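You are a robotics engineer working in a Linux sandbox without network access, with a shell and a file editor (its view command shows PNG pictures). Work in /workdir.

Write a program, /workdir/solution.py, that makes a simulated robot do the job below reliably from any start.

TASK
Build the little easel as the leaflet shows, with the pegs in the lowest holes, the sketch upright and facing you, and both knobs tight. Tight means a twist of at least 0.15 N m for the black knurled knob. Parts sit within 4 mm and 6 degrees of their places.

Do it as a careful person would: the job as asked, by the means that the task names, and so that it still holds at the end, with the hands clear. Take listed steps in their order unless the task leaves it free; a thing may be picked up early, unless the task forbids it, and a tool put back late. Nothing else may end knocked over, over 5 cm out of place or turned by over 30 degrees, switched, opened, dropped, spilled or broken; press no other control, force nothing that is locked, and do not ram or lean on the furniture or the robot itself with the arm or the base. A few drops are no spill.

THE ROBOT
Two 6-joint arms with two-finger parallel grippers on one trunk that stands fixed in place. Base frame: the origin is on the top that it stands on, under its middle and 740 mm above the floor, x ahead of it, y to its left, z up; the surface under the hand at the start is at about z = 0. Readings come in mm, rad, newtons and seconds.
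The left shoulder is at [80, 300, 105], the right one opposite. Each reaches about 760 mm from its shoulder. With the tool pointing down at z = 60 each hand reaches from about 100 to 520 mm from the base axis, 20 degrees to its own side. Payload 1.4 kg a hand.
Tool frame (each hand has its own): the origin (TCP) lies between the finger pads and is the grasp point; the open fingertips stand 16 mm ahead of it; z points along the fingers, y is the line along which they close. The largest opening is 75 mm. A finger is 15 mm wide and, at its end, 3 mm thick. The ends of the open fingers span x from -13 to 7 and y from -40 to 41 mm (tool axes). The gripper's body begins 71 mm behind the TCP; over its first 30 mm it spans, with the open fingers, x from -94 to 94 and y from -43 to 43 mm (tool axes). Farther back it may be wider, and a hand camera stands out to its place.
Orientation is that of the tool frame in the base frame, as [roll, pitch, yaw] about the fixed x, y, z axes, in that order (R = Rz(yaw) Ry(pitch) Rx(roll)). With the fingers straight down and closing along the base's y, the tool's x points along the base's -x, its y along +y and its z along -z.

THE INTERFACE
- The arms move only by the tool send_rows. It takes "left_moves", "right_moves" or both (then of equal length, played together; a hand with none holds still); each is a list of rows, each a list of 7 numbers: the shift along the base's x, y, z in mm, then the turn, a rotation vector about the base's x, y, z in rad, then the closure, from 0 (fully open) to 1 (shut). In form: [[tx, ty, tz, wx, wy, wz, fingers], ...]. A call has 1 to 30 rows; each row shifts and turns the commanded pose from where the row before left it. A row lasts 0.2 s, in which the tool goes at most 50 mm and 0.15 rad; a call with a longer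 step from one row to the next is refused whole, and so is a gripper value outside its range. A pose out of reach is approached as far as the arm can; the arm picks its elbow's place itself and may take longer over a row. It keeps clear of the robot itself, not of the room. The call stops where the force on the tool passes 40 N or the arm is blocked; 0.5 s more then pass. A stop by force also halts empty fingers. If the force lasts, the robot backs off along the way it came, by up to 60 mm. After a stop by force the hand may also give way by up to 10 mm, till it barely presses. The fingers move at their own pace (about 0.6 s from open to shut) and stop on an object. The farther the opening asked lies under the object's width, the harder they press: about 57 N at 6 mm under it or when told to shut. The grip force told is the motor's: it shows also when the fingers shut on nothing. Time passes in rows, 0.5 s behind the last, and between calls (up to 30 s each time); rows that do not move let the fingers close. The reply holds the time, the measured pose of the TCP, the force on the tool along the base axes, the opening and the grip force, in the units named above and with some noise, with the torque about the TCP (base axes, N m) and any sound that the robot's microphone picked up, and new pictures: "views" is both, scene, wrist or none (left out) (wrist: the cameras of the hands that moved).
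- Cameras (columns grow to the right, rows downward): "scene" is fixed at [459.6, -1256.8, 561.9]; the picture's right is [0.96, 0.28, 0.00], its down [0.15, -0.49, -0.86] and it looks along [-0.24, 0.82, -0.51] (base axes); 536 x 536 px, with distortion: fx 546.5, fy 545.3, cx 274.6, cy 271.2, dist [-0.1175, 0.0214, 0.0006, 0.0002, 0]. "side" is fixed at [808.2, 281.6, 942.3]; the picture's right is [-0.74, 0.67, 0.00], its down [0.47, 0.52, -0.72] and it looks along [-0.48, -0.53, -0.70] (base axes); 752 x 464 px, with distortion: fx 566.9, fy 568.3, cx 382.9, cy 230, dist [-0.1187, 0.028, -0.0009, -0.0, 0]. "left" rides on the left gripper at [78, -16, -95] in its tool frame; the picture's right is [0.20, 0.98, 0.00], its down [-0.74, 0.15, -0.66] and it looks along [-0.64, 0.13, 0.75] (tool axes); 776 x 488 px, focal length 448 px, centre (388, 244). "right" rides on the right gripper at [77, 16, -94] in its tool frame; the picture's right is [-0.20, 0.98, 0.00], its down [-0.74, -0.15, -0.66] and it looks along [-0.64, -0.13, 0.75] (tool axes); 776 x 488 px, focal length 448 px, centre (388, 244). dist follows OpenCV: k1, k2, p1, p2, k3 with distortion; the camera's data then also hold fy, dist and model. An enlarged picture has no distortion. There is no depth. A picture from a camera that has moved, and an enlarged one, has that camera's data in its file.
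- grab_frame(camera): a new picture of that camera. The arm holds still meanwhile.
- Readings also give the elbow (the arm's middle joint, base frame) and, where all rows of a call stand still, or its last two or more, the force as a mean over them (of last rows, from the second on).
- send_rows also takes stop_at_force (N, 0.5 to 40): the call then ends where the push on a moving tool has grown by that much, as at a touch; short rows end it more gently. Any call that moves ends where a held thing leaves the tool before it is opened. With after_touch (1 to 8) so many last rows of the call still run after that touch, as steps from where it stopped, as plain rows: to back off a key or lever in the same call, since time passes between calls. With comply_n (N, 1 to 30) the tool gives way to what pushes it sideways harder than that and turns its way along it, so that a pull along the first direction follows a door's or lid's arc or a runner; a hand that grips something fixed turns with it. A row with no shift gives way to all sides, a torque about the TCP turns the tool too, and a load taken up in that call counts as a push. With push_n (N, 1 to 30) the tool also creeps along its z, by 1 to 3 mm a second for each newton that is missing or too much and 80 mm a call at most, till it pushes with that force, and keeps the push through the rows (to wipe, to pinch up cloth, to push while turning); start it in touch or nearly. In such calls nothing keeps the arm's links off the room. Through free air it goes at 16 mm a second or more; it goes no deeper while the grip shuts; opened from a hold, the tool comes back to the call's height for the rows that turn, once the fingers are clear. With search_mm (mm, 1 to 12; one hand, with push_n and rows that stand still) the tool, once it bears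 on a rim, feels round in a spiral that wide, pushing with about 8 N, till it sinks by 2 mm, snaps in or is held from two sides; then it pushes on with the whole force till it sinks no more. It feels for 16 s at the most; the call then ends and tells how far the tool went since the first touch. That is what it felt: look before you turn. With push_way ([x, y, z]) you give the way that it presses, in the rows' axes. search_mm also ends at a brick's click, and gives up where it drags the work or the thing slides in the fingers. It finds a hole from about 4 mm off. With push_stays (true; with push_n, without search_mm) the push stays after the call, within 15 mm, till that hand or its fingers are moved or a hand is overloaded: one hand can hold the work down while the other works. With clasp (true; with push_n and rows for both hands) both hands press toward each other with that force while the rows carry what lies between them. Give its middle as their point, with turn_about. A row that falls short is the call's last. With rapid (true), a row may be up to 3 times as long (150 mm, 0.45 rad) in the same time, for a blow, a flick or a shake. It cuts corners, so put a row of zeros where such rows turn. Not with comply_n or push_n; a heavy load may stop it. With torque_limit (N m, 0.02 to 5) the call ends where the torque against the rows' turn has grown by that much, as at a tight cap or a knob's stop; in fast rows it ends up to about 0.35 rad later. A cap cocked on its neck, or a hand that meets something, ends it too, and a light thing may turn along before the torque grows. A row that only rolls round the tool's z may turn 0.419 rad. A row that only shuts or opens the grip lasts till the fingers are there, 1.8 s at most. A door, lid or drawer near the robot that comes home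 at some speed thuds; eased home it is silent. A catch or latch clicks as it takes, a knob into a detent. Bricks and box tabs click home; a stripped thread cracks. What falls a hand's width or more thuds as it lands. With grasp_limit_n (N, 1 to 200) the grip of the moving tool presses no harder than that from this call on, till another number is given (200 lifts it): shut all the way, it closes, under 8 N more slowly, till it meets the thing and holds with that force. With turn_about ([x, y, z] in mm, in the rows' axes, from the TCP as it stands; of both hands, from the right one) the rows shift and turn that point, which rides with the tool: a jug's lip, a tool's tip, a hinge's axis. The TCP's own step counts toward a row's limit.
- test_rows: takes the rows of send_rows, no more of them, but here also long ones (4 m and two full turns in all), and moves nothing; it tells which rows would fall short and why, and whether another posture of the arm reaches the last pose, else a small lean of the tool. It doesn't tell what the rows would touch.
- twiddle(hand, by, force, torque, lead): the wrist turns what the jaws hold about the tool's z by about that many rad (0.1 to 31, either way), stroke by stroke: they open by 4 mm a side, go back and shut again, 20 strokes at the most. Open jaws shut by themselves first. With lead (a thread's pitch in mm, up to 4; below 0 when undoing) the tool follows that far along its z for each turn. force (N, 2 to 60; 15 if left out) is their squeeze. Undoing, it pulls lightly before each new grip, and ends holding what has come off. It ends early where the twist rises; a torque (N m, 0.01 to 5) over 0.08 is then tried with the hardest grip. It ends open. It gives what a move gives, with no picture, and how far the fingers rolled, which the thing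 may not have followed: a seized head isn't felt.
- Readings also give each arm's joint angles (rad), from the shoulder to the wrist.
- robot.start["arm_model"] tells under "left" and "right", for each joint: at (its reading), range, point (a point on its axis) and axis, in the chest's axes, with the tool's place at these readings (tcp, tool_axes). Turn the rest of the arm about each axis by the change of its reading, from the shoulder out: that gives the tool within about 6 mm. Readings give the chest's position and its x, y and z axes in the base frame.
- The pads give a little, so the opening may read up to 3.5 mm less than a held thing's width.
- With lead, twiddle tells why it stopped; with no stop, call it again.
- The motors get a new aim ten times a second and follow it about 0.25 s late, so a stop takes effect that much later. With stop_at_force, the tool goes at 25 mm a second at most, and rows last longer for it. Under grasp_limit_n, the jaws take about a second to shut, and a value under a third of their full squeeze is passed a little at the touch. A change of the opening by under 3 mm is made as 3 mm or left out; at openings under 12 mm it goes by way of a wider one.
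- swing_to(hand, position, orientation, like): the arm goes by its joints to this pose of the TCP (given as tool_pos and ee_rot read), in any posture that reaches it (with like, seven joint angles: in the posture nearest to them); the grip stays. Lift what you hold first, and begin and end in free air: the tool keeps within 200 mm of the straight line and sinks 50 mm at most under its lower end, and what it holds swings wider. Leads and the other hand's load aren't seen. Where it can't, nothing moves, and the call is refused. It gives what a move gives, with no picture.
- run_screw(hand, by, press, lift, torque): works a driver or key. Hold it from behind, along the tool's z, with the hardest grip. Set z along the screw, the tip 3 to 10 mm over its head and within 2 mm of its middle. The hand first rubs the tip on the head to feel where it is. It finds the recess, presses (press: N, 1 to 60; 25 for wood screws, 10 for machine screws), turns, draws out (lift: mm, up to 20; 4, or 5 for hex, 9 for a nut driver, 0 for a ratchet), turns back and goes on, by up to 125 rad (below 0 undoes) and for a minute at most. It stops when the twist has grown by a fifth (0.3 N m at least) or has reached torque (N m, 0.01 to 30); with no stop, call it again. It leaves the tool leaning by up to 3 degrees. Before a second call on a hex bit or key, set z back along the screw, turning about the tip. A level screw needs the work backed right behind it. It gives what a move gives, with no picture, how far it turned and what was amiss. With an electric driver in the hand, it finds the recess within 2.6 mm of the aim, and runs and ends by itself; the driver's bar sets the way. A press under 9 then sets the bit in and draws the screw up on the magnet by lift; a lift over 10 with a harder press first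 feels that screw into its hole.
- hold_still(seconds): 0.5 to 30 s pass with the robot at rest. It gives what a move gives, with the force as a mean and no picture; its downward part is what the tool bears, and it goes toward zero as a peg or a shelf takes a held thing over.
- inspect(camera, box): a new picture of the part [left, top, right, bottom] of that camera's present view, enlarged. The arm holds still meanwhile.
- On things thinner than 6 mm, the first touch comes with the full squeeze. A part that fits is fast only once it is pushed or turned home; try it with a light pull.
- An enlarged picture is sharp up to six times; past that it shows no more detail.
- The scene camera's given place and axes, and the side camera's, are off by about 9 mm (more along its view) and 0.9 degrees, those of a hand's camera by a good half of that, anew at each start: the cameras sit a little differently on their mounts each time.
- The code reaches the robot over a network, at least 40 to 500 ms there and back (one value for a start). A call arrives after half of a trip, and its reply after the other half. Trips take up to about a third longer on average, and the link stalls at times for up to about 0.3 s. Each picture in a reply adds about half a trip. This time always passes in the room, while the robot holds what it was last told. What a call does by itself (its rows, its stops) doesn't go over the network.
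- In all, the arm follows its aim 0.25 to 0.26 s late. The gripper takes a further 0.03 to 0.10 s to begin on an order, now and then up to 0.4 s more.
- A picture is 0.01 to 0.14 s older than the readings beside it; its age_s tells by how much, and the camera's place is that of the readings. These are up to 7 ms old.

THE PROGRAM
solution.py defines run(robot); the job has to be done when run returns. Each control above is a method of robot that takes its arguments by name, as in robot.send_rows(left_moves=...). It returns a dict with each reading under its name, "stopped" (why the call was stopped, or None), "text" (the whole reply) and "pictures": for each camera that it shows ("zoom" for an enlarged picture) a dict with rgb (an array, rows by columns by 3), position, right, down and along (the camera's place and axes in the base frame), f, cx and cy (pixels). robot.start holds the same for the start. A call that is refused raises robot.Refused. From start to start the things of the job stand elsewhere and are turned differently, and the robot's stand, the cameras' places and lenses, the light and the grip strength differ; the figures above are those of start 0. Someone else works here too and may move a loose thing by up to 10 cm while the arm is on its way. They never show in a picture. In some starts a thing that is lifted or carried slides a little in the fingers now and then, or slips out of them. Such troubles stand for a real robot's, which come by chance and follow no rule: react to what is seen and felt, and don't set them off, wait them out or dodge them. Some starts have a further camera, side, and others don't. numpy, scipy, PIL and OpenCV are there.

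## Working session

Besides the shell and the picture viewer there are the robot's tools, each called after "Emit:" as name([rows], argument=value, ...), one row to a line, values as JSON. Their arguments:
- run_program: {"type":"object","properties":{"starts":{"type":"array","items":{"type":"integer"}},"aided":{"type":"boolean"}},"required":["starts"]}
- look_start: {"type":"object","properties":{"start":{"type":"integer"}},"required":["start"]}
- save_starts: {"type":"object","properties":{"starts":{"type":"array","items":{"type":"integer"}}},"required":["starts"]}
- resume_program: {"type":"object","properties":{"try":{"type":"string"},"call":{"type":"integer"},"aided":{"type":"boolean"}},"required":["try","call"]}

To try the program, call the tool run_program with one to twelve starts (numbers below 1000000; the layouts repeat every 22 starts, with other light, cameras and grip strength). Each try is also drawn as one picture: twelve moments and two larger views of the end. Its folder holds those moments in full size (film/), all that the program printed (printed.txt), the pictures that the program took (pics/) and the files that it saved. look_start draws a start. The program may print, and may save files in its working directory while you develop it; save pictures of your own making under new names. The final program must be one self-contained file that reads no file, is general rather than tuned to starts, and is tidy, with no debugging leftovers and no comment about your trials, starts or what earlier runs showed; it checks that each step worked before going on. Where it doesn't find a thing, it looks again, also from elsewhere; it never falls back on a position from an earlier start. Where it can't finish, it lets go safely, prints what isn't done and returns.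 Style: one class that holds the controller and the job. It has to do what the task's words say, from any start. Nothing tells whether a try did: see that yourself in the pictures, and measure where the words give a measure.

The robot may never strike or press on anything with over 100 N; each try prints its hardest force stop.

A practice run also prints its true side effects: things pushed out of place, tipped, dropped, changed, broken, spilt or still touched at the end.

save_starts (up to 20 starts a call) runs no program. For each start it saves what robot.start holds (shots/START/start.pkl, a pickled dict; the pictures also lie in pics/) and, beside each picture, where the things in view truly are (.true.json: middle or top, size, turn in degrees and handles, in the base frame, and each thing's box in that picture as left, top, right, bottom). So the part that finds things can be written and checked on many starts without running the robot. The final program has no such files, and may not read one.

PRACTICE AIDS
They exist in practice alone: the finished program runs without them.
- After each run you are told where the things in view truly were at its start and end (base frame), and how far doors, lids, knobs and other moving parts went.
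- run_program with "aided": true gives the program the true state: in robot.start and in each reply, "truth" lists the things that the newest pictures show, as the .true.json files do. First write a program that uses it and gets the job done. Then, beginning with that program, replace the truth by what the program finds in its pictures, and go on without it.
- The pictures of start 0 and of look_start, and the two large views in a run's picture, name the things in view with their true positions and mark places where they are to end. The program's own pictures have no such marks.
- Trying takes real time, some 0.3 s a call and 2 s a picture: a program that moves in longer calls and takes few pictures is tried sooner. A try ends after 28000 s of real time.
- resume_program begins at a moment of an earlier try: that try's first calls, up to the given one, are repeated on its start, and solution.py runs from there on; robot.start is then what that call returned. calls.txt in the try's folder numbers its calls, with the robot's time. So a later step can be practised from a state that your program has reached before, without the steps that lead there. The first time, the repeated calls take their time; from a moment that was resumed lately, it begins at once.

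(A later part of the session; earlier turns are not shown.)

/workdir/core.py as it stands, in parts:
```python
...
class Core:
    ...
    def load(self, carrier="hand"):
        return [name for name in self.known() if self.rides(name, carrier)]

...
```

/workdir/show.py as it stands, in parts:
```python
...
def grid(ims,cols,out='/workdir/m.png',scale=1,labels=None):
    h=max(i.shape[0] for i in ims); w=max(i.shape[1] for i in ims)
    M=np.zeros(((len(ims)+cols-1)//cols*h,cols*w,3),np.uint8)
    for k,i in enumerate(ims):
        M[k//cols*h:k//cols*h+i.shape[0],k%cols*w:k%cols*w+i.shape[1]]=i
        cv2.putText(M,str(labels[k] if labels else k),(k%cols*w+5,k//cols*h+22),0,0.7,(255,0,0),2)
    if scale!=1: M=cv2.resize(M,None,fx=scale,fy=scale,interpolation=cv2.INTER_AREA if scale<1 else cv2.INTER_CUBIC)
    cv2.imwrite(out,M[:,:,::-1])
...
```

Emit:
run_program(starts=[1,2,4,6,7,10,12,13,16,19,24,39], aided=true)

```text
start 1: the program ran to its end; ended at 16 s after 8 calls; force stops 0; side effects: none; picture: runs/023_start1/film.png
truly, at the start (base frame, mm): easel plinth middle [247.0, -231.0, 14.0], turned 80.0 degrees; easel upright middle [350.0, -399.0, 9.0], turned 88.0 degrees; easel brace middle [290.0, -45.0, 31.0], turned 90.0 degrees; ledge peg middle [295.0, 42.0, 31.0], turned 90.0 degrees; easel upright middle [331.0, -449.0, 9.0], turned 95.0 degrees; easel brace middle [290.0, 0.0, 31.0], turned 90.0 degrees; ledge peg middle [295.0, 86.0, 31.0], turned 90.0 degrees; dust trough middle [426.0, -212.0, 8.0], turned 116.0 degrees; easel ledge middle [245.0, -591.0, 12.0], turned 85.0 degrees; cornfield sketch middle [230.0, 20.0, 56.0], turned 90.0 degrees; dark clamp bar middle [329.0, -591.0, 10.0], turned 83.0 degrees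; easel top rail middle [497.0, -587.0, 7.0], turned 91.0 degrees; black knurled knob middle [407.0, -79.0, 8.0], turned 62.0 degrees; black knurled knob middle [485.0, -59.0, 8.0], turned 120.0 degrees
truly, at the end (base frame, mm): easel plinth middle [247.0, -231.0, 14.0], turned 80.0 degrees; easel upright middle [350.0, -399.0, 9.0], turned 88.0 degrees; easel brace middle [290.0, -45.0, 31.0], turned 90.0 degrees; ledge peg middle [295.0, 42.0, 31.0], turned 90.0 degrees; easel upright middle [331.0, -449.0, 9.0], turned 95.0 degrees; easel brace middle [290.0, 0.0, 31.0], turned 90.0 degrees; ledge peg middle [295.0, 86.0, 31.0], turned 90.0 degrees; dust trough middle [426.0, -212.0, 8.0], turned 116.0 degrees; easel ledge middle [245.0, -591.0, 12.0], turned 85.0 degrees; cornfield sketch middle [230.0, 20.0, 56.0], turned 90.0 degrees; dark clamp bar middle [329.0, -591.0, 10.0], turned 83.0 degrees; easel top rail middle [497.0, -587.0, 7.0], turned 91.0 degrees; black knurled knob middle [407.0, -79.0, 8.0], turned 62.0 degrees; black knurled knob middle [485.0, -59.0, 8.0], turned 120.0 degrees; easel leaflet middle [59.0, -626.0, 133.0], turned 83.0 degrees
real 23 19:50:53 robot 14.9

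start 2: the program ran to its end; ended at 15 s after 8 calls; force stops 0; side effects: none; picture: runs/023_start2/film.png
truly, at the start (base frame, mm): easel plinth middle [255.0, -225.0, 14.0], turned 66.0 degrees; easel upright middle [362.0, -390.0, 9.0], turned 98.0 degrees; easel brace middle [290.0, -45.0, 31.0], turned 90.0 degrees; ledge peg middle [295.0, 42.0, 31.0], turned 90.0 degrees; easel upright middle [383.0, -450.0, 9.0], turned 90.0 degrees; easel brace middle [290.0, 0.0, 31.0], turned 90.0 degrees; ledge peg middle [295.0, 86.0, 31.0], turned 90.0 degrees; dust trough middle [433.0, -274.0, 8.0], turned 117.0 degrees; easel ledge middle [187.0, -601.0, 12.0], turned 98.0 degrees; cornfield sketch middle [230.0, 20.0, 56.0], turned 90.0 degrees; dark clamp bar middle [290.0, -632.0, 10.0], turned 105.0 degrees; easel top rail middle [420.0, -623.0, 7.0], turned 115.0 degrees; black knurled knob middle [407.0, -125.0, 8.0], turned 112.0 degrees; black knurled knob middle [464.0, -11.0, 8.0], turned 80.0 degrees
truly, at the end (base frame, mm): easel plinth middle [255.0, -225.0, 14.0], turned 66.0 degrees; easel upright middle [362.0, -390.0, 9.0], turned 98.0 degrees; easel brace middle [290.0, -45.0, 31.0], turned 90.0 degrees; ledge peg middle [295.0, 42.0, 31.0], turned 90.0 degrees; easel upright middle [383.0, -450.0, 9.0], turned 90.0 degrees; easel brace middle [290.0, 0.0, 31.0], turned 90.0 degrees; ledge peg middle [295.0, 86.0, 31.0], turned 90.0 degrees; dust trough middle [433.0, -274.0, 8.0], turned 117.0 degrees; easel ledge middle [187.0, -601.0, 12.0], turned 98.0 degrees; cornfield sketch middle [230.0, 20.0, 56.0], turned 90.0 degrees; dark clamp bar middle [290.0, -632.0, 10.0], turned 105.0 degrees; easel top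 rail middle [420.0, -623.0, 7.0], turned 115.0 degrees; black knurled knob middle [407.0, -125.0, 8.0], turned 112.0 degrees; black knurled knob middle [464.0, -11.0, 8.0], turned 80.0 degrees; easel leaflet middle [-4.0, -644.0, 133.0], turned 94.0 degrees
real 23 19:50:46 robot 14.3

start 4: the program crashed; ended at 13 s after 7 calls; force stops 0; side effects: none; picture: runs/023_start4/film.png
truly, at the start (base frame, mm): easel plinth middle [349.0, -46.0, 14.0], turned 142.0 degrees; easel upright middle [432.0, -216.0, 9.0], turned 141.0 degrees; easel brace middle [201.0, 66.0, 31.0], turned 135.0 degrees; ledge peg middle [143.0, 132.0, 31.0], turned 135.0 degrees; easel upright middle [586.0, -159.0, 9.0], turned 131.0 degrees; easel brace middle [169.0, 98.0, 31.0], turned 135.0 degrees; ledge peg middle [112.0, 163.0, 31.0], turned 135.0 degrees; dust trough middle [442.0, 74.0, 8.0], turned 145.0 degrees; easel ledge middle [498.0, -417.0, 12.0], turned 123.0 degrees; cornfield sketch middle [113.0, 70.0, 56.0], turned 135.0 degrees; dark clamp bar middle [624.0, -344.0, 10.0], turned 116.0 degrees; easel top rail middle [698.0, -258.0, 7.0], turned 135.0 degrees; black knurled knob middle [318.0, 157.0, 8.0], turned 139.0 degrees; black knurled knob middle [262.0, 137.0, 8.0], turned 175.0 degrees; easel leaflet middle [295.0, -582.0, 133.0], turned 135.0 degrees
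truly, at the end (base frame, mm): easel plinth middle [349.0, -46.0, 14.0], turned 142.0 degrees; easel upright middle [432.0, -216.0, 9.0], turned 141.0 degrees; easel brace middle [201.0, 66.0, 31.0], turned 135.0 degrees; ledge peg middle [143.0, 132.0, 31.0], turned 135.0 degrees; easel upright middle [586.0, -159.0, 9.0], turned 131.0 degrees; easel brace middle [169.0, 98.0, 31.0], turned 135.0 degrees; ledge peg middle [112.0, 163.0, 31.0], turned 135.0 degrees; dust trough middle [442.0, 74.0, 8.0], turned 145.0 degrees; easel ledge middle [498.0, -417.0, 12.0], turned 123.0 degrees; cornfield sketch middle [113.0, 70.0, 56.0], turned 135.0 degrees; dark clamp bar middle [624.0, -344.0, 10.0], turned 116.0 degrees; easel top rail middle [698.0, -258.0, 7.0], turned 135.0 degrees; black knurled knob middle [318.0, 157.0, 8.0], turned 139.0 degrees; black knurled knob middle [262.0, 137.0, 8.0], turned 175.0 degrees; easel leaflet middle [295.0, -582.0, 133.0], turned 135.0 degrees
Traceback (most recent call last):
  File "solution.py", line 10, in run
    b.travel(chain(np.radians([pan,-10,83,80,-49,92]))[6])
    ~~~~~~~~^^^^^^^^^^^^^^^^^^^^^^^^^^^^^^^^^^^^^^^^^^^^^^
  File "/workdir/core.py", line 363, in travel
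    raise Setback(f"the arm was stopped on its way: {stopped}")
core.Setback: the arm was stopped on its way: stopped in row 7 (right hand): the arm was blocked (forearm on something outside); the commanded pose is now the measured one

start 6: the program ran to its end; ended at 12 s after 8 calls; force stops 0; side effects: none; picture: runs/023_start6/film.png
truly, at the start (base frame, mm): easel plinth middle [232.0, -235.0, 14.0], turned 87.0 degrees; easel upright middle [362.0, -385.0, 9.0], turned 89.0 degrees; easel brace middle [290.0, -45.0, 31.0], turned 90.0 degrees; ledge peg middle [295.0, 42.0, 31.0], turned 90.0 degrees; easel upright middle [350.0, -436.0, 9.0], turned 83.0 degrees; easel brace middle [290.0, 0.0, 31.0], turned 90.0 degrees; ledge peg middle [295.0, 86.0, 31.0], turned 90.0 degrees; dust trough middle [380.0, -188.0, 8.0], turned 116.0 degrees; easel ledge middle [246.0, -584.0, 12.0], turned 97.0 degrees; cornfield sketch middle [230.0, 20.0, 56.0], turned 90.0 degrees; dark clamp bar middle [342.0, -578.0, 10.0], turned 93.0 degrees; easel top rail middle [413.0, -627.0, 7.0], turned 98.0 degrees; black knurled knob middle [381.0, -63.0, 8.0], turned 74.0 degrees; black knurled knob middle [401.0, 42.0, 8.0], turned 105.0 degrees
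truly, at the end (base frame, mm): easel plinth middle [232.0, -235.0, 14.0], turned 87.0 degrees; easel upright middle [362.0, -385.0, 9.0], turned 89.0 degrees; easel brace middle [290.0, -45.0, 31.0], turned 90.0 degrees; ledge peg middle [295.0, 42.0, 31.0], turned 90.0 degrees; easel upright middle [350.0, -436.0, 9.0], turned 83.0 degrees; easel brace middle [290.0, 0.0, 31.0], turned 90.0 degrees; ledge peg middle [295.0, 86.0, 31.0], turned 90.0 degrees; dust trough middle [380.0, -188.0, 8.0], turned 116.0 degrees; easel ledge middle [246.0, -584.0, 12.0], turned 97.0 degrees; cornfield sketch middle [230.0, 20.0, 56.0], turned 90.0 degrees; dark clamp bar middle [342.0, -578.0, 10.0], turned 93.0 degrees; easel top rail middle [413.0, -627.0, 7.0], turned 98.0 degrees; black knurled knob middle [381.0, -63.0, 8.0], turned 74.0 degrees; black knurled knob middle [401.0, 42.0, 8.0], turned 105.0 degrees; easel leaflet middle [46.0, -652.0, 133.0], turned 80.0 degrees
real 17 19:50:09 robot 12.1

start 7: the program ran to its end; ended at 14 s after 8 calls; force stops 0; side effects: none; picture: runs/023_start7/film.png
truly, at the start (base frame, mm): easel plinth middle [277.0, -263.0, 14.0], turned 93.0 degrees; easel upright middle [334.0, -399.0, 9.0], turned 89.0 degrees; easel brace middle [290.0, -45.0, 31.0], turned 90.0 degrees; ledge peg middle [295.0, 42.0, 31.0], turned 90.0 degrees; easel upright middle [392.0, -449.0, 9.0], turned 93.0 degrees; easel brace middle [290.0, 0.0, 31.0], turned 90.0 degrees; ledge peg middle [295.0, 86.0, 31.0], turned 90.0 degrees; dust trough middle [452.0, -198.0, 8.0], turned 77.0 degrees; easel ledge middle [226.0, -577.0, 12.0], turned 90.0 degrees; cornfield sketch middle [230.0, 20.0, 56.0], turned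 90.0 degrees; dark clamp bar middle [334.0, -638.0, 10.0], turned 83.0 degrees; easel top rail middle [438.0, -600.0, 7.0], turned 117.0 degrees; black knurled knob middle [387.0, -82.0, 8.0], turned 62.0 degrees; black knurled knob middle [476.0, -61.0, 8.0], turned 125.0 degrees
truly, at the end (base frame, mm): easel plinth middle [277.0, -263.0, 14.0], turned 93.0 degrees; easel upright middle [334.0, -399.0, 9.0], turned 89.0 degrees; easel brace middle [290.0, -45.0, 31.0], turned 90.0 degrees; ledge peg middle [295.0, 42.0, 31.0], turned 90.0 degrees; easel upright middle [392.0, -449.0, 9.0], turned 93.0 degrees; easel brace middle [290.0, 0.0, 31.0], turned 90.0 degrees; ledge peg middle [295.0, 86.0, 31.0], turned 90.0 degrees; dust trough middle [452.0, -198.0, 8.0], turned 77.0 degrees; easel ledge middle [226.0, -577.0, 12.0], turned 90.0 degrees; cornfield sketch middle [230.0, 20.0, 56.0], turned 90.0 degrees; dark clamp bar middle [334.0, -638.0, 10.0], turned 83.0 degrees; easel top rail middle [438.0, -600.0, 7.0], turned 117.0 degrees; black knurled knob middle [387.0, -82.0, 8.0], turned 62.0 degrees; black knurled knob middle [476.0, -61.0, 8.0], turned 125.0 degrees; easel leaflet middle [48.0, -664.0, 133.0], turned 94.0 degrees
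real 18 19:50:09 robot 13.7

start 10: the program ran to its end; ended at 14 s after 8 calls; force stops 0; side effects: none; picture: runs/023_start10/film.png
truly, at the start (base frame, mm): easel plinth middle [239.0, -239.0, 14.0], turned 99.0 degrees; easel upright middle [347.0, -399.0, 9.0], turned 85.0 degrees; easel brace middle [290.0, -45.0, 31.0], turned 90.0 degrees; ledge peg middle [295.0, 42.0, 31.0], turned 90.0 degrees; easel upright middle [307.0, -467.0, 9.0], turned 93.0 degrees; easel brace middle [290.0, 0.0, 31.0], turned 90.0 degrees; ledge peg middle [295.0, 86.0, 31.0], turned 90.0 degrees; dust trough middle [453.0, -280.0, 8.0], turned 76.0 degrees; easel ledge middle [205.0, -635.0, 12.0], turned 84.0 degrees; cornfield sketch middle [230.0, 20.0, 56.0], turned 90.0 degrees; dark clamp bar middle [319.0, -631.0, 10.0], turned 78.0 degrees; easel top rail middle [500.0, -489.0, 7.0], turned 91.0 degrees; black knurled knob middle [382.0, -37.0, 8.0], turned 75.0 degrees; black knurled knob middle [394.0, 44.0, 8.0], turned 122.0 degrees
truly, at the end (base frame, mm): easel plinth middle [239.0, -239.0, 14.0], turned 99.0 degrees; easel upright middle [347.0, -399.0, 9.0], turned 85.0 degrees; easel brace middle [290.0, -45.0, 31.0], turned 90.0 degrees; ledge peg middle [295.0, 42.0, 31.0], turned 90.0 degrees; easel upright middle [307.0, -467.0, 9.0], turned 93.0 degrees; easel brace middle [290.0, 0.0, 31.0], turned 90.0 degrees; ledge peg middle [295.0, 86.0, 31.0], turned 90.0 degrees; dust trough middle [453.0, -280.0, 8.0], turned 76.0 degrees; easel ledge middle [205.0, -635.0, 12.0], turned 84.0 degrees; cornfield sketch middle [230.0, 20.0, 56.0], turned 90.0 degrees; dark clamp bar middle [319.0, -631.0, 10.0], turned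 78.0 degrees; easel top rail middle [500.0, -489.0, 7.0], turned 91.0 degrees; black knurled knob middle [382.0, -37.0, 8.0], turned 75.0 degrees; black knurled knob middle [394.0, 44.0, 8.0], turned 122.0 degrees; easel leaflet middle [20.0, -634.0, 133.0], turned 79.0 degrees
real 18 19:50:26 robot 13.4

start 12: the program ran to its end; ended at 16 s after 8 calls; force stops 0; side effects: none; picture: runs/023_start12/film.png
truly, at the start (base frame, mm): easel plinth middle [264.0, -317.0, 14.0], turned 91.0 degrees; easel upright middle [344.0, -458.0, 9.0], turned 84.0 degrees; easel brace middle [240.0, -95.0, 31.0], turned 90.0 degrees; ledge peg middle [245.0, -8.0, 31.0], turned 90.0 degrees; easel upright middle [237.0, -519.0, 9.0], turned 98.0 degrees; easel brace middle [240.0, -50.0, 31.0], turned 90.0 degrees; ledge peg middle [245.0, 36.0, 31.0], turned 90.0 degrees; dust trough middle [420.0, -326.0, 8.0], turned 114.0 degrees; easel ledge middle [152.0, -683.0, 12.0], turned 104.0 degrees; cornfield sketch middle [180.0, -30.0, 56.0], turned 90.0 degrees; dark clamp bar middle [271.0, -677.0, 10.0], turned 83.0 degrees; easel top rail middle [416.0, -668.0, 7.0], turned 69.0 degrees; black knurled knob middle [357.0, -173.0, 8.0], turned 106.0 degrees; black knurled knob middle [321.0, 12.0, 8.0], turned 85.0 degrees
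truly, at the end (base frame, mm): easel plinth middle [264.0, -317.0, 14.0], turned 91.0 degrees; easel upright middle [344.0, -458.0, 9.0], turned 84.0 degrees; easel brace middle [240.0, -95.0, 31.0], turned 90.0 degrees; ledge peg middle [245.0, -8.0, 31.0], turned 90.0 degrees; easel upright middle [237.0, -519.0, 9.0], turned 98.0 degrees; easel brace middle [240.0, -50.0, 31.0], turned 90.0 degrees; ledge peg middle [245.0, 36.0, 31.0], turned 90.0 degrees; dust trough middle [420.0, -326.0, 8.0], turned 114.0 degrees; easel ledge middle [152.0, -683.0, 12.0], turned 104.0 degrees; cornfield sketch middle [180.0, -30.0, 56.0], turned 90.0 degrees; dark clamp bar middle [271.0, -677.0, 10.0], turned 83.0 degrees; easel top rail middle [416.0, -668.0, 7.0], turned 69.0 degrees; black knurled knob middle [357.0, -173.0, 8.0], turned 106.0 degrees; black knurled knob middle [321.0, 12.0, 8.0], turned 85.0 degrees; easel leaflet middle [-62.0, -616.0, 133.0], turned 104.0 degrees
real 19 19:50:09 robot 15.1

start 13: the program ran to its end; ended at 12 s after 8 calls; force stops 0; side effects: none; picture: runs/023_start13/film.png
truly, at the start (base frame, mm): easel plinth middle [266.0, -313.0, 14.0], turned 95.0 degrees; easel upright middle [307.0, -462.0, 9.0], turned 94.0 degrees; easel brace middle [240.0, -95.0, 31.0], turned 90.0 degrees; ledge peg middle [245.0, -8.0, 31.0], turned 90.0 degrees; easel upright middle [234.0, -521.0, 9.0], turned 96.0 degrees; easel brace middle [240.0, -50.0, 31.0], turned 90.0 degrees; ledge peg middle [245.0, 36.0, 31.0], turned 90.0 degrees; dust trough middle [423.0, -323.0, 8.0], turned 73.0 degrees; easel ledge middle [158.0, -662.0, 12.0], turned 86.0 degrees; cornfield sketch middle [180.0, -30.0, 56.0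], turned 90.0 degrees; dark clamp bar middle [259.0, -678.0, 10.0], turned 105.0 degrees; easel top rail middle [372.0, -691.0, 7.0], turned 89.0 degrees; black knurled knob middle [388.0, -94.0, 8.0], turned 90.0 degrees; black knurled knob middle [332.0, -4.0, 8.0], turned 65.0 degrees
truly, at the end (base frame, mm): easel plinth middle [266.0, -313.0, 14.0], turned 95.0 degrees; easel upright middle [307.0, -462.0, 9.0], turned 94.0 degrees; easel brace middle [240.0, -95.0, 31.0], turned 90.0 degrees; ledge peg middle [245.0, -8.0, 31.0], turned 90.0 degrees; easel upright middle [234.0, -521.0, 9.0], turned 96.0 degrees; easel brace middle [240.0, -50.0, 31.0], turned 90.0 degrees; ledge peg middle [245.0, 36.0, 31.0], turned 90.0 degrees; dust trough middle [423.0, -323.0, 8.0], turned 73.0 degrees; easel ledge middle [158.0, -662.0, 12.0], turned 86.0 degrees; cornfield sketch middle [180.0, -30.0, 56.0], turned 90.0 degrees; dark clamp bar middle [259.0, -678.0, 10.0], turned 105.0 degrees; easel top rail middle [372.0, -691.0, 7.0], turned 89.0 degrees; black knurled knob middle [388.0, -94.0, 8.0], turned 90.0 degrees; black knurled knob middle [332.0, -4.0, 8.0], turned 65.0 degrees; easel leaflet middle [-44.0, -694.0, 133.0], turned 100.0 degrees
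real 18 19:50:29 robot 12.2

start 16: the program ran to its end; ended at 13 s after 8 calls; force stops 0; side effects: none; picture: runs/023_start16/film.png
truly, at the start (base frame, mm): easel plinth middle [216.0, -325.0, 14.0], turned 90.0 degrees; easel upright middle [220.0, -460.0, 9.0], turned 93.0 degrees; easel brace middle [190.0, -95.0, 31.0], turned 90.0 degrees; ledge peg middle [195.0, -8.0, 31.0], turned 90.0 degrees; easel upright middle [221.0, -505.0, 9.0], turned 90.0 degrees; easel brace middle [190.0, -50.0, 31.0], turned 90.0 degrees; ledge peg middle [195.0, 36.0, 31.0], turned 90.0 degrees; dust trough middle [387.0, -267.0, 8.0], turned 92.0 degrees; easel ledge middle [113.0, -632.0, 12.0], turned 113.0 degrees; cornfield sketch middle [130.0, -30.0, 56.0], turned 90.0 degrees; dark clamp bar middle [215.0, -647.0, 10.0], turned 88.0 degrees; easel top rail middle [372.0, -562.0, 7.0], turned 88.0 degrees; black knurled knob middle [214.0, -190.0, 8.0], turned 81.0 degrees; black knurled knob middle [341.0, -20.0, 8.0], turned 119.0 degrees
truly, at the end (base frame, mm): easel plinth middle [216.0, -325.0, 14.0], turned 90.0 degrees; easel upright middle [220.0, -460.0, 9.0], turned 93.0 degrees; easel brace middle [190.0, -95.0, 31.0], turned 90.0 degrees; ledge peg middle [195.0, -8.0, 31.0], turned 90.0 degrees; easel upright middle [221.0, -505.0, 9.0], turned 90.0 degrees; easel brace middle [190.0, -50.0, 31.0], turned 90.0 degrees; ledge peg middle [195.0, 36.0, 31.0], turned 90.0 degrees; dust trough middle [387.0, -267.0, 8.0], turned 92.0 degrees; easel ledge middle [113.0, -632.0, 12.0], turned 113.0 degrees; cornfield sketch middle [130.0, -30.0, 56.0], turned 90.0 degrees; dark clamp bar middle [215.0, -647.0, 10.0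], turned 88.0 degrees; easel top rail middle [372.0, -562.0, 7.0], turned 88.0 degrees; black knurled knob middle [214.0, -190.0, 8.0], turned 81.0 degrees; black knurled knob middle [341.0, -20.0, 8.0], turned 119.0 degrees
real 22 19:50:49 robot 12.6

start 19: the program ran to its end; ended at 14 s after 8 calls; force stops 0; side effects: none; picture: runs/023_start19/film.png
truly, at the start (base frame, mm): easel plinth middle [231.0, -253.0, 14.0], turned 94.0 degrees; easel upright middle [256.0, -423.0, 9.0], turned 96.0 degrees; easel brace middle [240.0, -95.0, 31.0], turned 90.0 degrees; ledge peg middle [245.0, -8.0, 31.0], turned 90.0 degrees; easel upright middle [318.0, -481.0, 9.0], turned 89.0 degrees; easel brace middle [240.0, -50.0, 31.0], turned 90.0 degrees; ledge peg middle [245.0, 36.0, 31.0], turned 90.0 degrees; dust trough middle [417.0, -226.0, 8.0], turned 82.0 degrees; easel ledge middle [205.0, -675.0, 12.0], turned 90.0 degrees; cornfield sketch middle [180.0, -30.0, 56.0], turned 90.0 degrees; dark clamp bar middle [285.0, -667.0, 10.0], turned 84.0 degrees; easel top rail middle [409.0, -607.0, 7.0], turned 103.0 degrees; black knurled knob middle [340.0, -86.0, 8.0], turned 69.0 degrees; black knurled knob middle [355.0, 8.0, 8.0], turned 55.0 degrees
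truly, at the end (base frame, mm): easel plinth middle [231.0, -253.0, 14.0], turned 94.0 degrees; easel upright middle [256.0, -423.0, 9.0], turned 96.0 degrees; easel brace middle [240.0, -95.0, 31.0], turned 90.0 degrees; ledge peg middle [245.0, -8.0, 31.0], turned 90.0 degrees; easel upright middle [318.0, -481.0, 9.0], turned 89.0 degrees; easel brace middle [240.0, -50.0, 31.0], turned 90.0 degrees; ledge peg middle [245.0, 36.0, 31.0], turned 90.0 degrees; dust trough middle [417.0, -226.0, 8.0], turned 82.0 degrees; easel ledge middle [205.0, -675.0, 12.0], turned 90.0 degrees; cornfield sketch middle [180.0, -30.0, 56.0], turned 90.0 degrees; dark clamp bar middle [285.0, -667.0, 10.0], turned 84.0 degrees; easel top rail middle [409.0, -607.0, 7.0], turned 103.0 degrees; black knurled knob middle [340.0, -86.0, 8.0], turned 69.0 degrees; black knurled knob middle [355.0, 8.0, 8.0], turned 55.0 degrees; easel leaflet middle [-27.0, -714.0, 133.0], turned 111.0 degrees
real 18 19:50:09 robot 13.2

start 24: the program ran to its end; ended at 17 s after 8 calls; force stops 0; side effects: none; picture: runs/023_start24/film.png
truly, at the start (base frame, mm): easel plinth middle [255.0, -225.0, 14.0], turned 66.0 degrees; easel upright middle [362.0, -390.0, 9.0], turned 98.0 degrees; easel brace middle [290.0, -45.0, 31.0], turned 90.0 degrees; ledge peg middle [295.0, 42.0, 31.0], turned 90.0 degrees; easel upright middle [383.0, -450.0, 9.0], turned 90.0 degrees; easel brace middle [290.0, 0.0, 31.0], turned 90.0 degrees; ledge peg middle [295.0, 86.0, 31.0], turned 90.0 degrees; dust trough middle [433.0, -274.0, 8.0], turned 117.0 degrees; easel ledge middle [187.0, -601.0, 12.0], turned 98.0 degrees; cornfield sketch middle [230.0, 20.0, 56.0],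 turned 90.0 degrees; dark clamp bar middle [290.0, -632.0, 10.0], turned 105.0 degrees; easel top rail middle [420.0, -623.0, 7.0], turned 115.0 degrees; black knurled knob middle [407.0, -125.0, 8.0], turned 112.0 degrees; black knurled knob middle [464.0, -11.0, 8.0], turned 80.0 degrees
truly, at the end (base frame, mm): easel plinth middle [255.0, -225.0, 14.0], turned 66.0 degrees; easel upright middle [362.0, -390.0, 9.0], turned 98.0 degrees; easel brace middle [290.0, -45.0, 31.0], turned 90.0 degrees; ledge peg middle [295.0, 42.0, 31.0], turned 90.0 degrees; easel upright middle [383.0, -450.0, 9.0], turned 90.0 degrees; easel brace middle [290.0, 0.0, 31.0], turned 90.0 degrees; ledge peg middle [295.0, 86.0, 31.0], turned 90.0 degrees; dust trough middle [433.0, -274.0, 8.0], turned 117.0 degrees; easel ledge middle [187.0, -601.0, 12.0], turned 98.0 degrees; cornfield sketch middle [230.0, 20.0, 56.0], turned 90.0 degrees; dark clamp bar middle [290.0, -632.0, 10.0], turned 105.0 degrees; easel top rail middle [420.0, -623.0, 7.0], turned 115.0 degrees; black knurled knob middle [407.0, -125.0, 8.0], turned 112.0 degrees; black knurled knob middle [464.0, -11.0, 8.0], turned 80.0 degrees; easel leaflet middle [-4.0, -644.0, 133.0], turned 94.0 degrees
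real 21 19:50:29 robot 15.7

start 39: the program ran to its end; ended at 12 s after 8 calls; force stops 0; side effects: none; picture: runs/023_start39/film.png
truly, at the start (base frame, mm): easel plinth middle [262.0, -284.0, 14.0], turned 82.0 degrees; easel upright middle [312.0, -431.0, 9.0], turned 85.0 degrees; easel brace middle [240.0, -95.0, 31.0], turned 90.0 degrees; ledge peg middle [245.0, -8.0, 31.0], turned 90.0 degrees; easel upright middle [286.0, -499.0, 9.0], turned 91.0 degrees; easel brace middle [240.0, -50.0, 31.0], turned 90.0 degrees; ledge peg middle [245.0, 36.0, 31.0], turned 90.0 degrees; dust trough middle [437.0, -314.0, 8.0], turned 88.0 degrees; easel ledge middle [171.0, -663.0, 12.0], turned 90.0 degrees; cornfield sketch middle [180.0, -30.0, 56.0], turned 90.0 degrees; dark clamp bar middle [271.0, -621.0, 10.0], turned 99.0 degrees; easel top rail middle [440.0, -594.0, 7.0], turned 88.0 degrees; black knurled knob middle [313.0, -105.0, 8.0], turned 73.0 degrees; black knurled knob middle [417.0, -126.0, 8.0], turned 129.0 degrees
truly, at the end (base frame, mm): easel plinth middle [262.0, -284.0, 14.0], turned 82.0 degrees; easel upright middle [312.0, -431.0, 9.0], turned 85.0 degrees; easel brace middle [240.0, -95.0, 31.0], turned 90.0 degrees; ledge peg middle [245.0, -8.0, 31.0], turned 90.0 degrees; easel upright middle [286.0, -499.0, 9.0], turned 91.0 degrees; easel brace middle [240.0, -50.0, 31.0], turned 90.0 degrees; ledge peg middle [245.0, 36.0, 31.0], turned 90.0 degrees; dust trough middle [437.0, -314.0, 8.0], turned 88.0 degrees; easel ledge middle [171.0, -663.0, 12.0], turned 90.0 degrees; cornfield sketch middle [180.0, -30.0, 56.0], turned 90.0 degrees; dark clamp bar middle [271.0, -621.0, 10.0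], turned 99.0 degrees; easel top rail middle [440.0, -594.0, 7.0], turned 88.0 degrees; black knurled knob middle [313.0, -105.0, 8.0], turned 73.0 degrees; black knurled knob middle [417.0, -126.0, 8.0], turned 129.0 degrees; easel leaflet middle [6.0, -724.0, 133.0], turned 95.0 degrees
real 21 19:50:51 robot 11.9
```

```bash
paste - - - < /tmp/mem.txt | awk '{print $1,$4,$9}' | head -40 | paste - - - -
```

```text
19:48:52 369 1	19:48:57 340 1	19:49:02 322 1	19:49:07 313 1
19:49:12 321 1	19:49:17 313 1	19:49:22 313 1	19:49:27 318 1
19:49:32 319 1	19:49:37 318 1	19:49:42 299 1	19:49:47 294 1
19:49:52 294 1	19:49:57 280 1	19:50:02 269 1	19:50:07 390 17
19:50:12 543 17	19:50:17 545 17	19:50:22 548 17	19:50:27 576 19
19:50:32 568 21	19:50:37 572 17	19:50:42 569 17	19:50:47 475 12
19:50:52 591 21	19:50:57 586 19	19:51:02 565 17	19:51:07 560 17
19:51:12 459 11	19:51:17 353 5	19:51:22 342 3	
```

```bash
cd /workdir; cat runs/023_start4/log.txt | cut -c1-260; python3 - <<'E'
import pickle,numpy as np
f=open('/workdir/runs/023_start4/raw.pkl','rb')
while f.peek(1):
    n,name,kw,r=pickle.load(f)
    if name=='send_rows': print(n,np.degrees(r['right_joint angles']).round(),r['right_elbow'])
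E
ls runs/023_start4/film
```

```text
#1 t4 r 16r [-214.3  280.   233.3] [ 54.5  28.6 -30.8] c0.00  -> [186.9 -25.1 362.3] F [4.3 1.  3.7] T [-0.08 -0.06  0.01] w 75.0 g 0.0 
#2 grab_frame {'camera': 'right'}
#3 t7 r 10r [ 146.1 -143.     1.4] [  0.7   0.2 -40.3] c0.00  -> [ 330.  -167.8  364.2] F [-1.7  1.9 -3. ] T [-0.09  0.   -0.06] w 75.0 g 0.0 
#4 grab_frame {'camera': 'right'}
#5 t10 r 10r [  23.9 -206.7   -0.5] [ -0.2  -0.1 -39.9] c0.00  -> [ 353.9 -373.7  362.7] F [ 0.9 -3.4  4.3] T [-0.01  0.07 -0.01] w 75.0 g 0.2 
#6 grab_frame {'camera': 'right'}
#7 t12 r 10r [-116.6 -172.2    1. ] [  0.4  -0.  -39.9] c0.00  -> [ 309.  -475.2  365.3] F [-0.1  1.7 -2.4] T [-0.03 -0.02 -0.03] w 75.0 g 0.0 stopped in row 7 (right hand): the arm was blocked (forearm on something outside); the commanded pose is now the meas
   TEXT the right forearm leant on something, up to 37 N | hardest press of base, trunk or arm so far: 34 N | stops so far: 1 | stopped in row 7 (right hand): the arm was blocked (forearm on something outside); the commanded pose is now the measured one
1 [35. -9.  0. 82. 81. 41. 91.] [41.0, -313.1, 366.0]
3 [ -5. -11.   0.  83.  80.  41.  92.] [31.1, -298.0, 364.1]
5 [-45. -11.   0.  83.  79.  41.  92.] [39.0, -280.2, 364.9]
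7 [-65. -10.   0.  83.  79.  41.  92.] [49.0, -274.9, 365.0]
00_0s.png
01_0s.png
02_7s.png
03_7s.png
04_7s.png
05_7s.png
06_12s.png
07_12s.png
08_12s.png
09_12s.png
10_13s.png
11_13s.png
```

View /workdir/runs/023_start4/film.png

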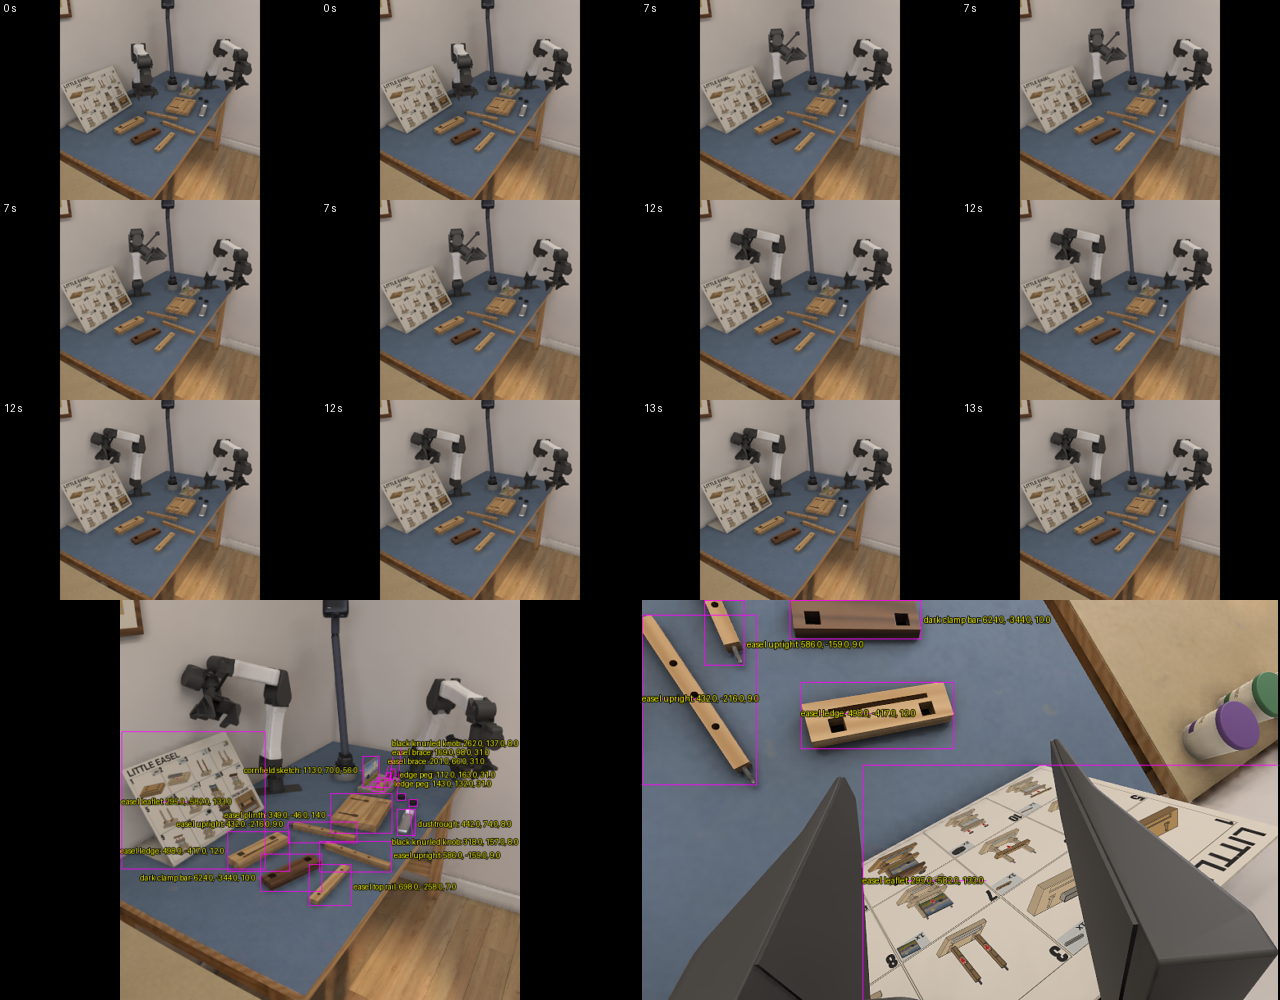

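```bash
cd /workdir; python3 - <<'E'
import pickle
from show import grid
ims=[];lab=[]
for k in (1,12,16,39):
    for i,(p,t) in enumerate(pickle.load(open(f'runs/023_start{k}/out.pkl','rb'))): ims.append(p['rgb']); lab.append(f'{k} {i}')
grid(ims,4,labels=lab,scale=.55)
E
```

```text
(no output)
```

View /workdir/m.png

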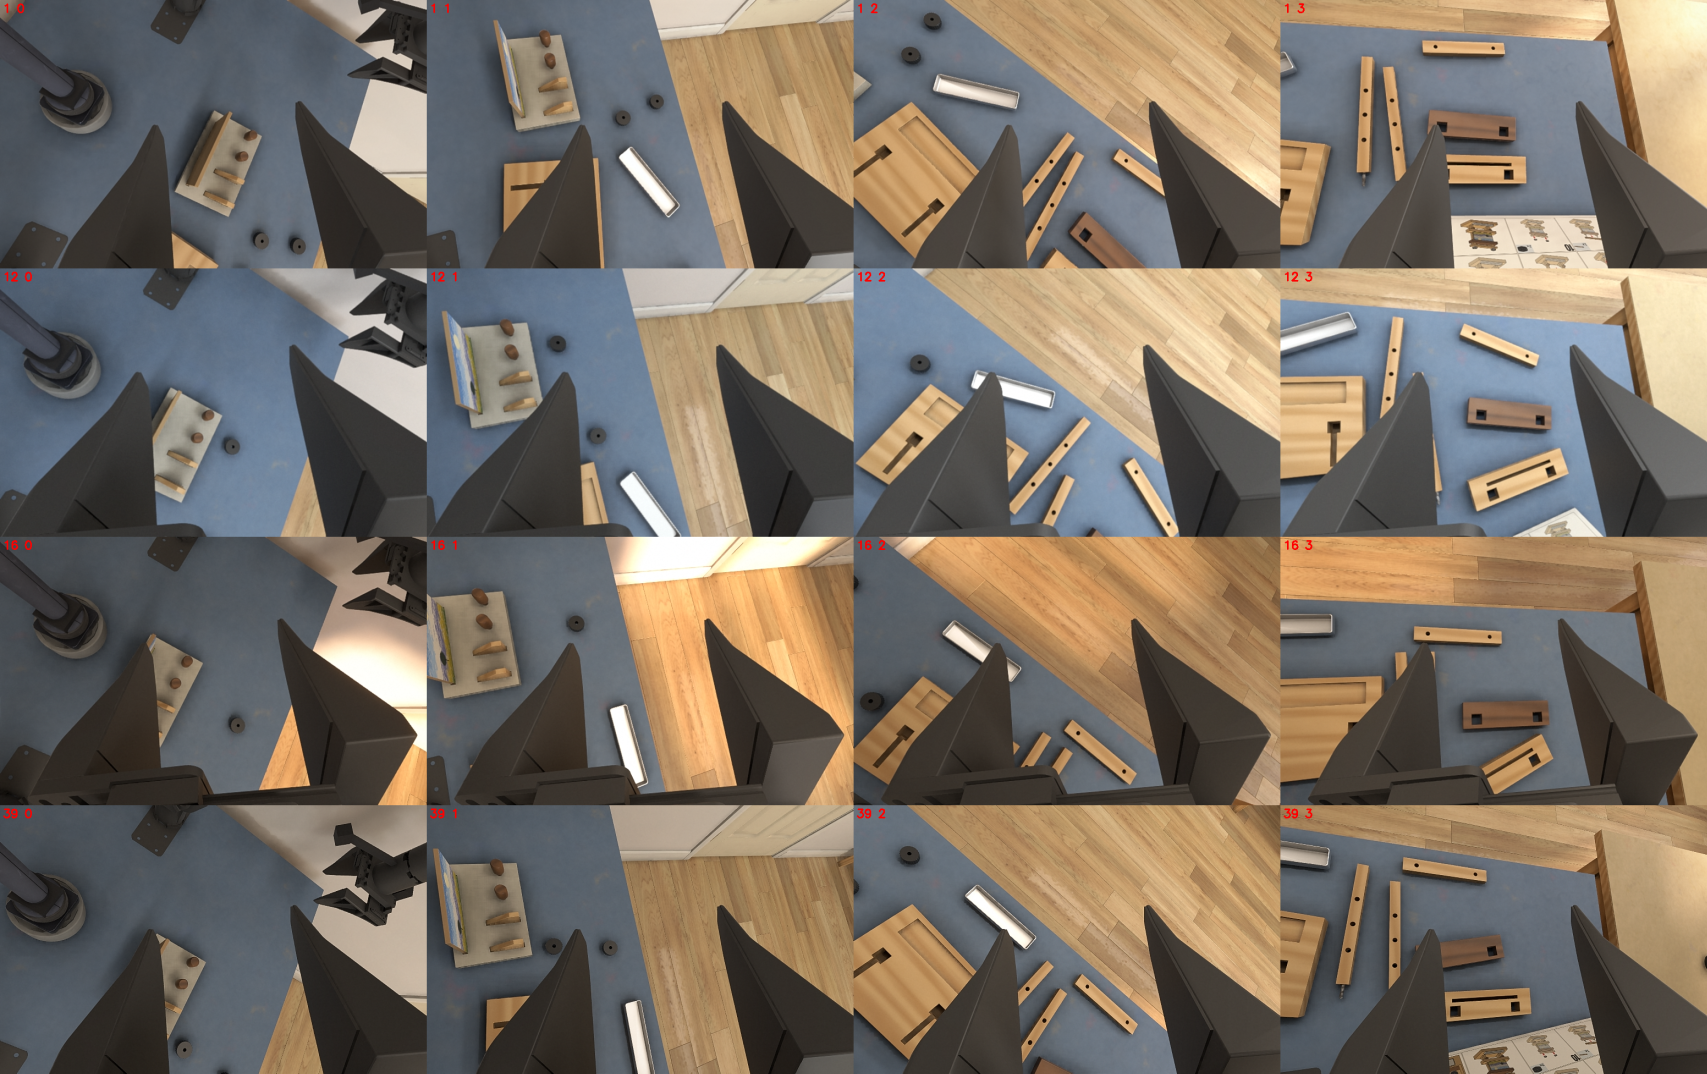

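```bash
cd /workdir; awk '/CK nudge/,/CK knob2/' runs/022_start0/log.txt | grep -v "see \(right\|scene\|side\) \(plinth\|holder\|ledge\|sketch\|clamp\)" | grep -v "grab_frame\|inspect\|TEXT" | sed -n '18,90p' | cut -c1-200; echo ......; awk '/CK tknob2/,/CK knob1/' runs/022_start0/log.txt | grep "hover\|led in\|pushed\|==\|ways"
```

```text
   see scene upright 1: share 0.00 n 0 odds 0.0 d [0. 0. 0.] [0. 0. 0.]
   wider upright 2
   see scene upright 2: share 0.92 n 36 odds 0.4 d [ 1.5  0.  -0.3] [-0.1  0.7  0.1]
   see scene rail: share 0.93 n 94 odds 1.4 d [-0.  -0.2 -0.1] [-0.  -0.4 -0. ]
   wider knob 2
   see scene knob 2: share 0.71 n 17 odds 0.7 d [-0.9  0.5  3. ] [-0.3 -0.2  0. ]
   see side upright 1: share 0.95 n 65 odds 1.2 d [ 0.6 -0.1  0.3] [-0.1 -0.   0.1]
   see side upright 2: share 0.97 n 58 odds 1.6 d [-0.5 -0.5 -0.8] [-0.1 -1.   0.5]
   see side rail: share 0.99 n 139 odds 3.0 d [-0.1 -1.   0.1] [ 0.1  0.2 -0.1]
   wider knob 2
   see side knob 2: share 0.75 n 28 odds 0.7 d [-1.8  1.2 -1.6] [1.5 2.6 0. ]
#551 t881 r 5r [ -1.7  -6.  -23.1] [-3.   1.9  0.9] c1.00  -> [ 456.  -260.5  254.5] F [ 7.1 -2.2  6.1] T [0.08 0.09 0.01] w 27.8 g 56.7 
#552 t882 r 3r [ 1.7 -0.3  2.9] [ 0.3 -1.1  0.1] c1.00  -> [ 457.7 -261.9  257.6] F [-3.   0.5 -3.9] T [ 0.01  0.13 -0.05] w 27.8 g 56.7 
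#553 t884 r 3r [0.5 0.7 0.7] [ 0.3 -0.5  0.1] c1.00  -> [ 458.6 -261.3  257.3] F [ 6.3 -0.5  5.2] T [ 0.    0.12 -0.05] w 27.8 g 57.0 
   see right upright 1: share 0.00 n 0 odds 0.0 d [ 0.  0. -0.] [0. 0. 0.]
   see right upright 2: share 0.00 n 0 odds 0.0 d [ 0. -0.  0.] [0. 0. 0.]
   see right rail: share 1.00 n 115 odds 2.1 d [-0.7  1.4 -1.2] [ 0.1 -0.4  0.1]
   see right knob 2: share 0.77 n 31 odds 1.3 d [ 1.3 -0.8 -1.5] [-1.2 -1.5 -0.1]
   see scene upright 1: share 0.00 n 0 odds 0.0 d [0. 0. 0.] [0. 0. 0.]
   see scene upright 2: share 1.00 n 17 odds 1.0 d [-0.2  0.3  0.2] [-0.1 -0.   0.2]
   see scene rail: share 0.99 n 85 odds 2.0 d [-0.2 -0.   0.3] [ 0.  -0.2  0. ]
   see scene knob 2: share 0.75 n 24 odds 0.5 d [ 0.3 -0.4  0.1] [-0.  -0.3  0. ]
   see side upright 1: share 0.87 n 67 odds 1.8 d [-0.5 -0.4  0. ] [ 0.2 -0.1 -0.1]
   see side upright 2: share 1.00 n 41 odds 1.7 d [-0.6 -0.2 -0.2] [ 0.1 -0.1 -0.3]
   wider rail
   see side rail: share 0.91 n 131 odds 1.1 d [-0.2 -1.2 -1.8] [-0.3  0.4 -0.3]
   see side knob 2: share 0.78 n 27 odds 1.6 d [-0.8  0.  -0.3] [0.3 0.2 0.2]
hover knob 2 [ 5.83 -1.38 -3.19]
#557 t887 r 3r [1.  3.9 2. ] [ 1.4 -0.9  0.2] c1.00  -> [ 458.5 -259.1  258.9] F [-1.4 -0.8 -3.6] T [-0.1   0.08 -0.01] w 27.8 g 56.9 
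#558 t888 r 3r [0.5 1.7 1.1] [ 0.7 -0.2 -0.1] c1.00  -> [ 459.9 -257.   259.8] F [ 4.3 -0.5  2.2] T [-0.1   0.04  0.01] w 27.8 g 57.1 
   see right upright 1: share 0.00 n 0 odds 0.0 d [ 0. -0. -0.] [0. 0. 0.]
   see right upright 2: share 1.00 n 7 odds 1.2 d [1.3 1.4 0. ] [ 0.1 -0.1 -0.3]
   see right rail: share 0.94 n 112 odds 1.5 d [-0.1 -0.3  1.5] [0.3 0.4 0.2]
   see right knob 2: share 0.77 n 31 odds 0.4 d [ 0.  -0.  -0.1] [-0.2 -0.3  0. ]
hover knob 2 [-0.87  0.19 -0.57]
#560 t890 r 3r [-0.2 -0.6  0.4] [ 0.   0.2 -0.2] c1.00  -> [ 459.6 -257.5  259.9] F [-0.9  1.6 -2.2] T [-0.06  0.06 -0.03] w 27.8 g 56.8 
#561 t893 r 10r [ 0.2  0.3 -8.1] [-0.1  0.5 -0.4] c1.00  -> [ 461.9 -255.6  254.5] F [ 7.  -1.9  6.1] T [ 0.02  0.04 -0.01] w 27.8 g 56.6 
   see right upright 1: share 0.00 n 0 odds 0.0 d [-0.  0.  0.] [0. 0. 0.]
   see right upright 2: share 1.00 n 5 odds 0.3 d [ 0.7 -0.5 -0. ] [ 0.1  0.1 -0.4]
   see right rail: share 1.00 n 112 odds 0.9 d [0.6 0.4 0.3] [ 0.2 -0.1 -0.3]
   see right knob 2: share 0.84 n 31 odds 0.2 d [-0.1  0.1 -0.1] [-0.1 -0.   0. ]
led in knob 2 [-1.17  0.46  1.46 -0.05  0.46 -0.08]
#563 t895 r 1r [1.4 0.9 2.8] [ 0.6 -0.4 -0.1] c1.00  -> [ 461.9 -256.4  256.2] F [-6.4  0.6 -8.4] T [ 0.04 -0.17  0.05] w 27.8 g 57.1 
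#564 t898 r 14r [-1.6 -1.5 -3.1] [-0.6  0.5 -0. ] c1.00  -> [ 461.6 -256.6  254.4] F [-4.9  1.8 -5.1] T [-0.04 -0.02  0.  ] w 27.8 g 57.3 
   see right upright 1: share 0.00 n 0 odds 0.0 d [-0. -0.  0.] [0. 0. 0.]
   see right upright 2: share 1.00 n 11 odds 0.5 d [ 1.  -0.3  0.7] [ 0.2  0.3 -0.4]
   see right rail: share 0.99 n 112 odds 0.5 d [ 0.4  0.3 -0.5] [-0.1 -0.   0.1]
   see right knob 2: share 0.84 n 31 odds 0.3 d [-0.3  0.2 -0.1] [-0. -0. -0.]
pushed knob 2 [-1.58  0.75  0.69 -0.36  0.5  -0.04]
== knob 2 TRUE[  3.3  59.9 243. ] err[-2.5  0.7  0.1] yaw100 tilt1
#566 t902 r 15r [-2.4 14.3  9.7] [  3.   -5.  -88.1] c1.00  -> [ 458.  -240.6  262.8] F [-2.8 -2.6 -4. ] T [ 0.05 -0.04  0.12] w 27.8 g 56.5 
#567 t903 r 1r [0.7 2.8 1.7] [-0.1  0.   0.6] c1.00  -> [ 457.8 -240.   263.7] F [-7.4 -4.5 -8.8] T [-0.01 -0.13 -0.01] w 27.8 g 57.3 
#568 t904 r 1r [0. 0. 0.] [0. 0. 0.] c0.47 {'grasp_limit_n': 200} -> [ 458.4 -239.3  264.5] F [-5.1 -3.3 -5.5] T [0.04 0.07 0.02] w 40.0 g 0.0 
#569 t906 r 5r [-20.3  15.   30.6] [ 0.  -0.1  0.1] c0.47  -> [ 443.5 -227.2  287.3] F [5.9 1.3 3.9] T [0.06 0.05 0.05] w 40.0 g 0.1 
   see right upright 1: share 0.00 n 0 odds 0.0 d [ 0.  0. -0.] [0. 0. 0.]
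   see right upright 2: share 0.00 n 0 odds 0.0 d [ 0. -0. -0.] [0. 0. 0.]
   see right rail: share 0.96 n 108 odds 0.8 d [ 0.5  0.8 -0.3] [-0.2 -0.   0.4]
   see right knob 2: share 0.84 n 37 odds 1.0 d [-1.2  1.   0.3] [-0.3  0.3  0.3]
   see scene upright 1: share 0.00 n 0 odds 0.0 d [ 0.  0. -0.] [0. 0. 0.]
   see scene upright 2: share 1.00 n 8 odds 0.3 d [ 0.1 -0.5  0. ] [0. 0. 0.]
   see scene rail: share 0.97 n 80 odds 1.8 d [ 0.2 -0.1  0.2] [-0.  -0.6  0.1]
   see scene knob 2: share 0.78 n 45 odds 1.3 d [ 0.2 -0.3 -0.3] [ 0.1 -0.7  0. ]
== knob 2 TRUE[  2.3  59.9 243. ] err[-0.6  0.5  0.7] yaw13 tilt1
== CK knob2 call 571 t 906 real 197 send 144 grab 21 insp 16
......
== CK tknob2 call 645 t 1063 real 556 send 465 grab 46 insp 16
== sweep 92 48
ways [1.56 1.48 1.55 1.61]
hover knob 1 [ 0.07 -0.69  0.03]
led in knob 1 [-0.31 -0.19  1.63  0.35  0.13  0.13]
hover knob 1 [-0.33  0.07  0.15]
led in knob 1 [ 0.08 -1.77  3.76  0.44  1.28  1.12]
hover knob 1 [-0.36  0.7   0.53]
led in knob 1 [-1.63 -2.66  3.28 -1.13 -0.82 -0.01]
hover knob 1 [-0.05 -0.38 -0.58]
led in knob 1 [ 1.28 -0.72  2.63 -0.09  1.11  0.61]
hover knob 1 [-1.56  0.39  0.51]
hover knob 1 [ 0.19 -0.1  -0.35]
led in knob 1 [-0.61 -2.14  2.48  0.39  0.81  0.5 ]
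hover knob 1 [-2.31  0.08  0.33]
hover knob 1 [-1.62  0.24 -0.09]
hover knob 1 [ 0.9   0.34 -0.12]
led in knob 1 [ 3.71 -6.28 -1.75 -0.96 -0.14  0.17]
== knob 1 TRUE[  8.3 -66.1 242. ] err[-1.9  0.6  0.2] yaw139 tilt1
== knob 1 TRUE[  3.3  59.9 240. ] err[  -0.7 -119.4    3.9] yaw-82 tilt1
== CK knob1 call 724 t 1160 real 816 send 630 grab 79 insp 55
```

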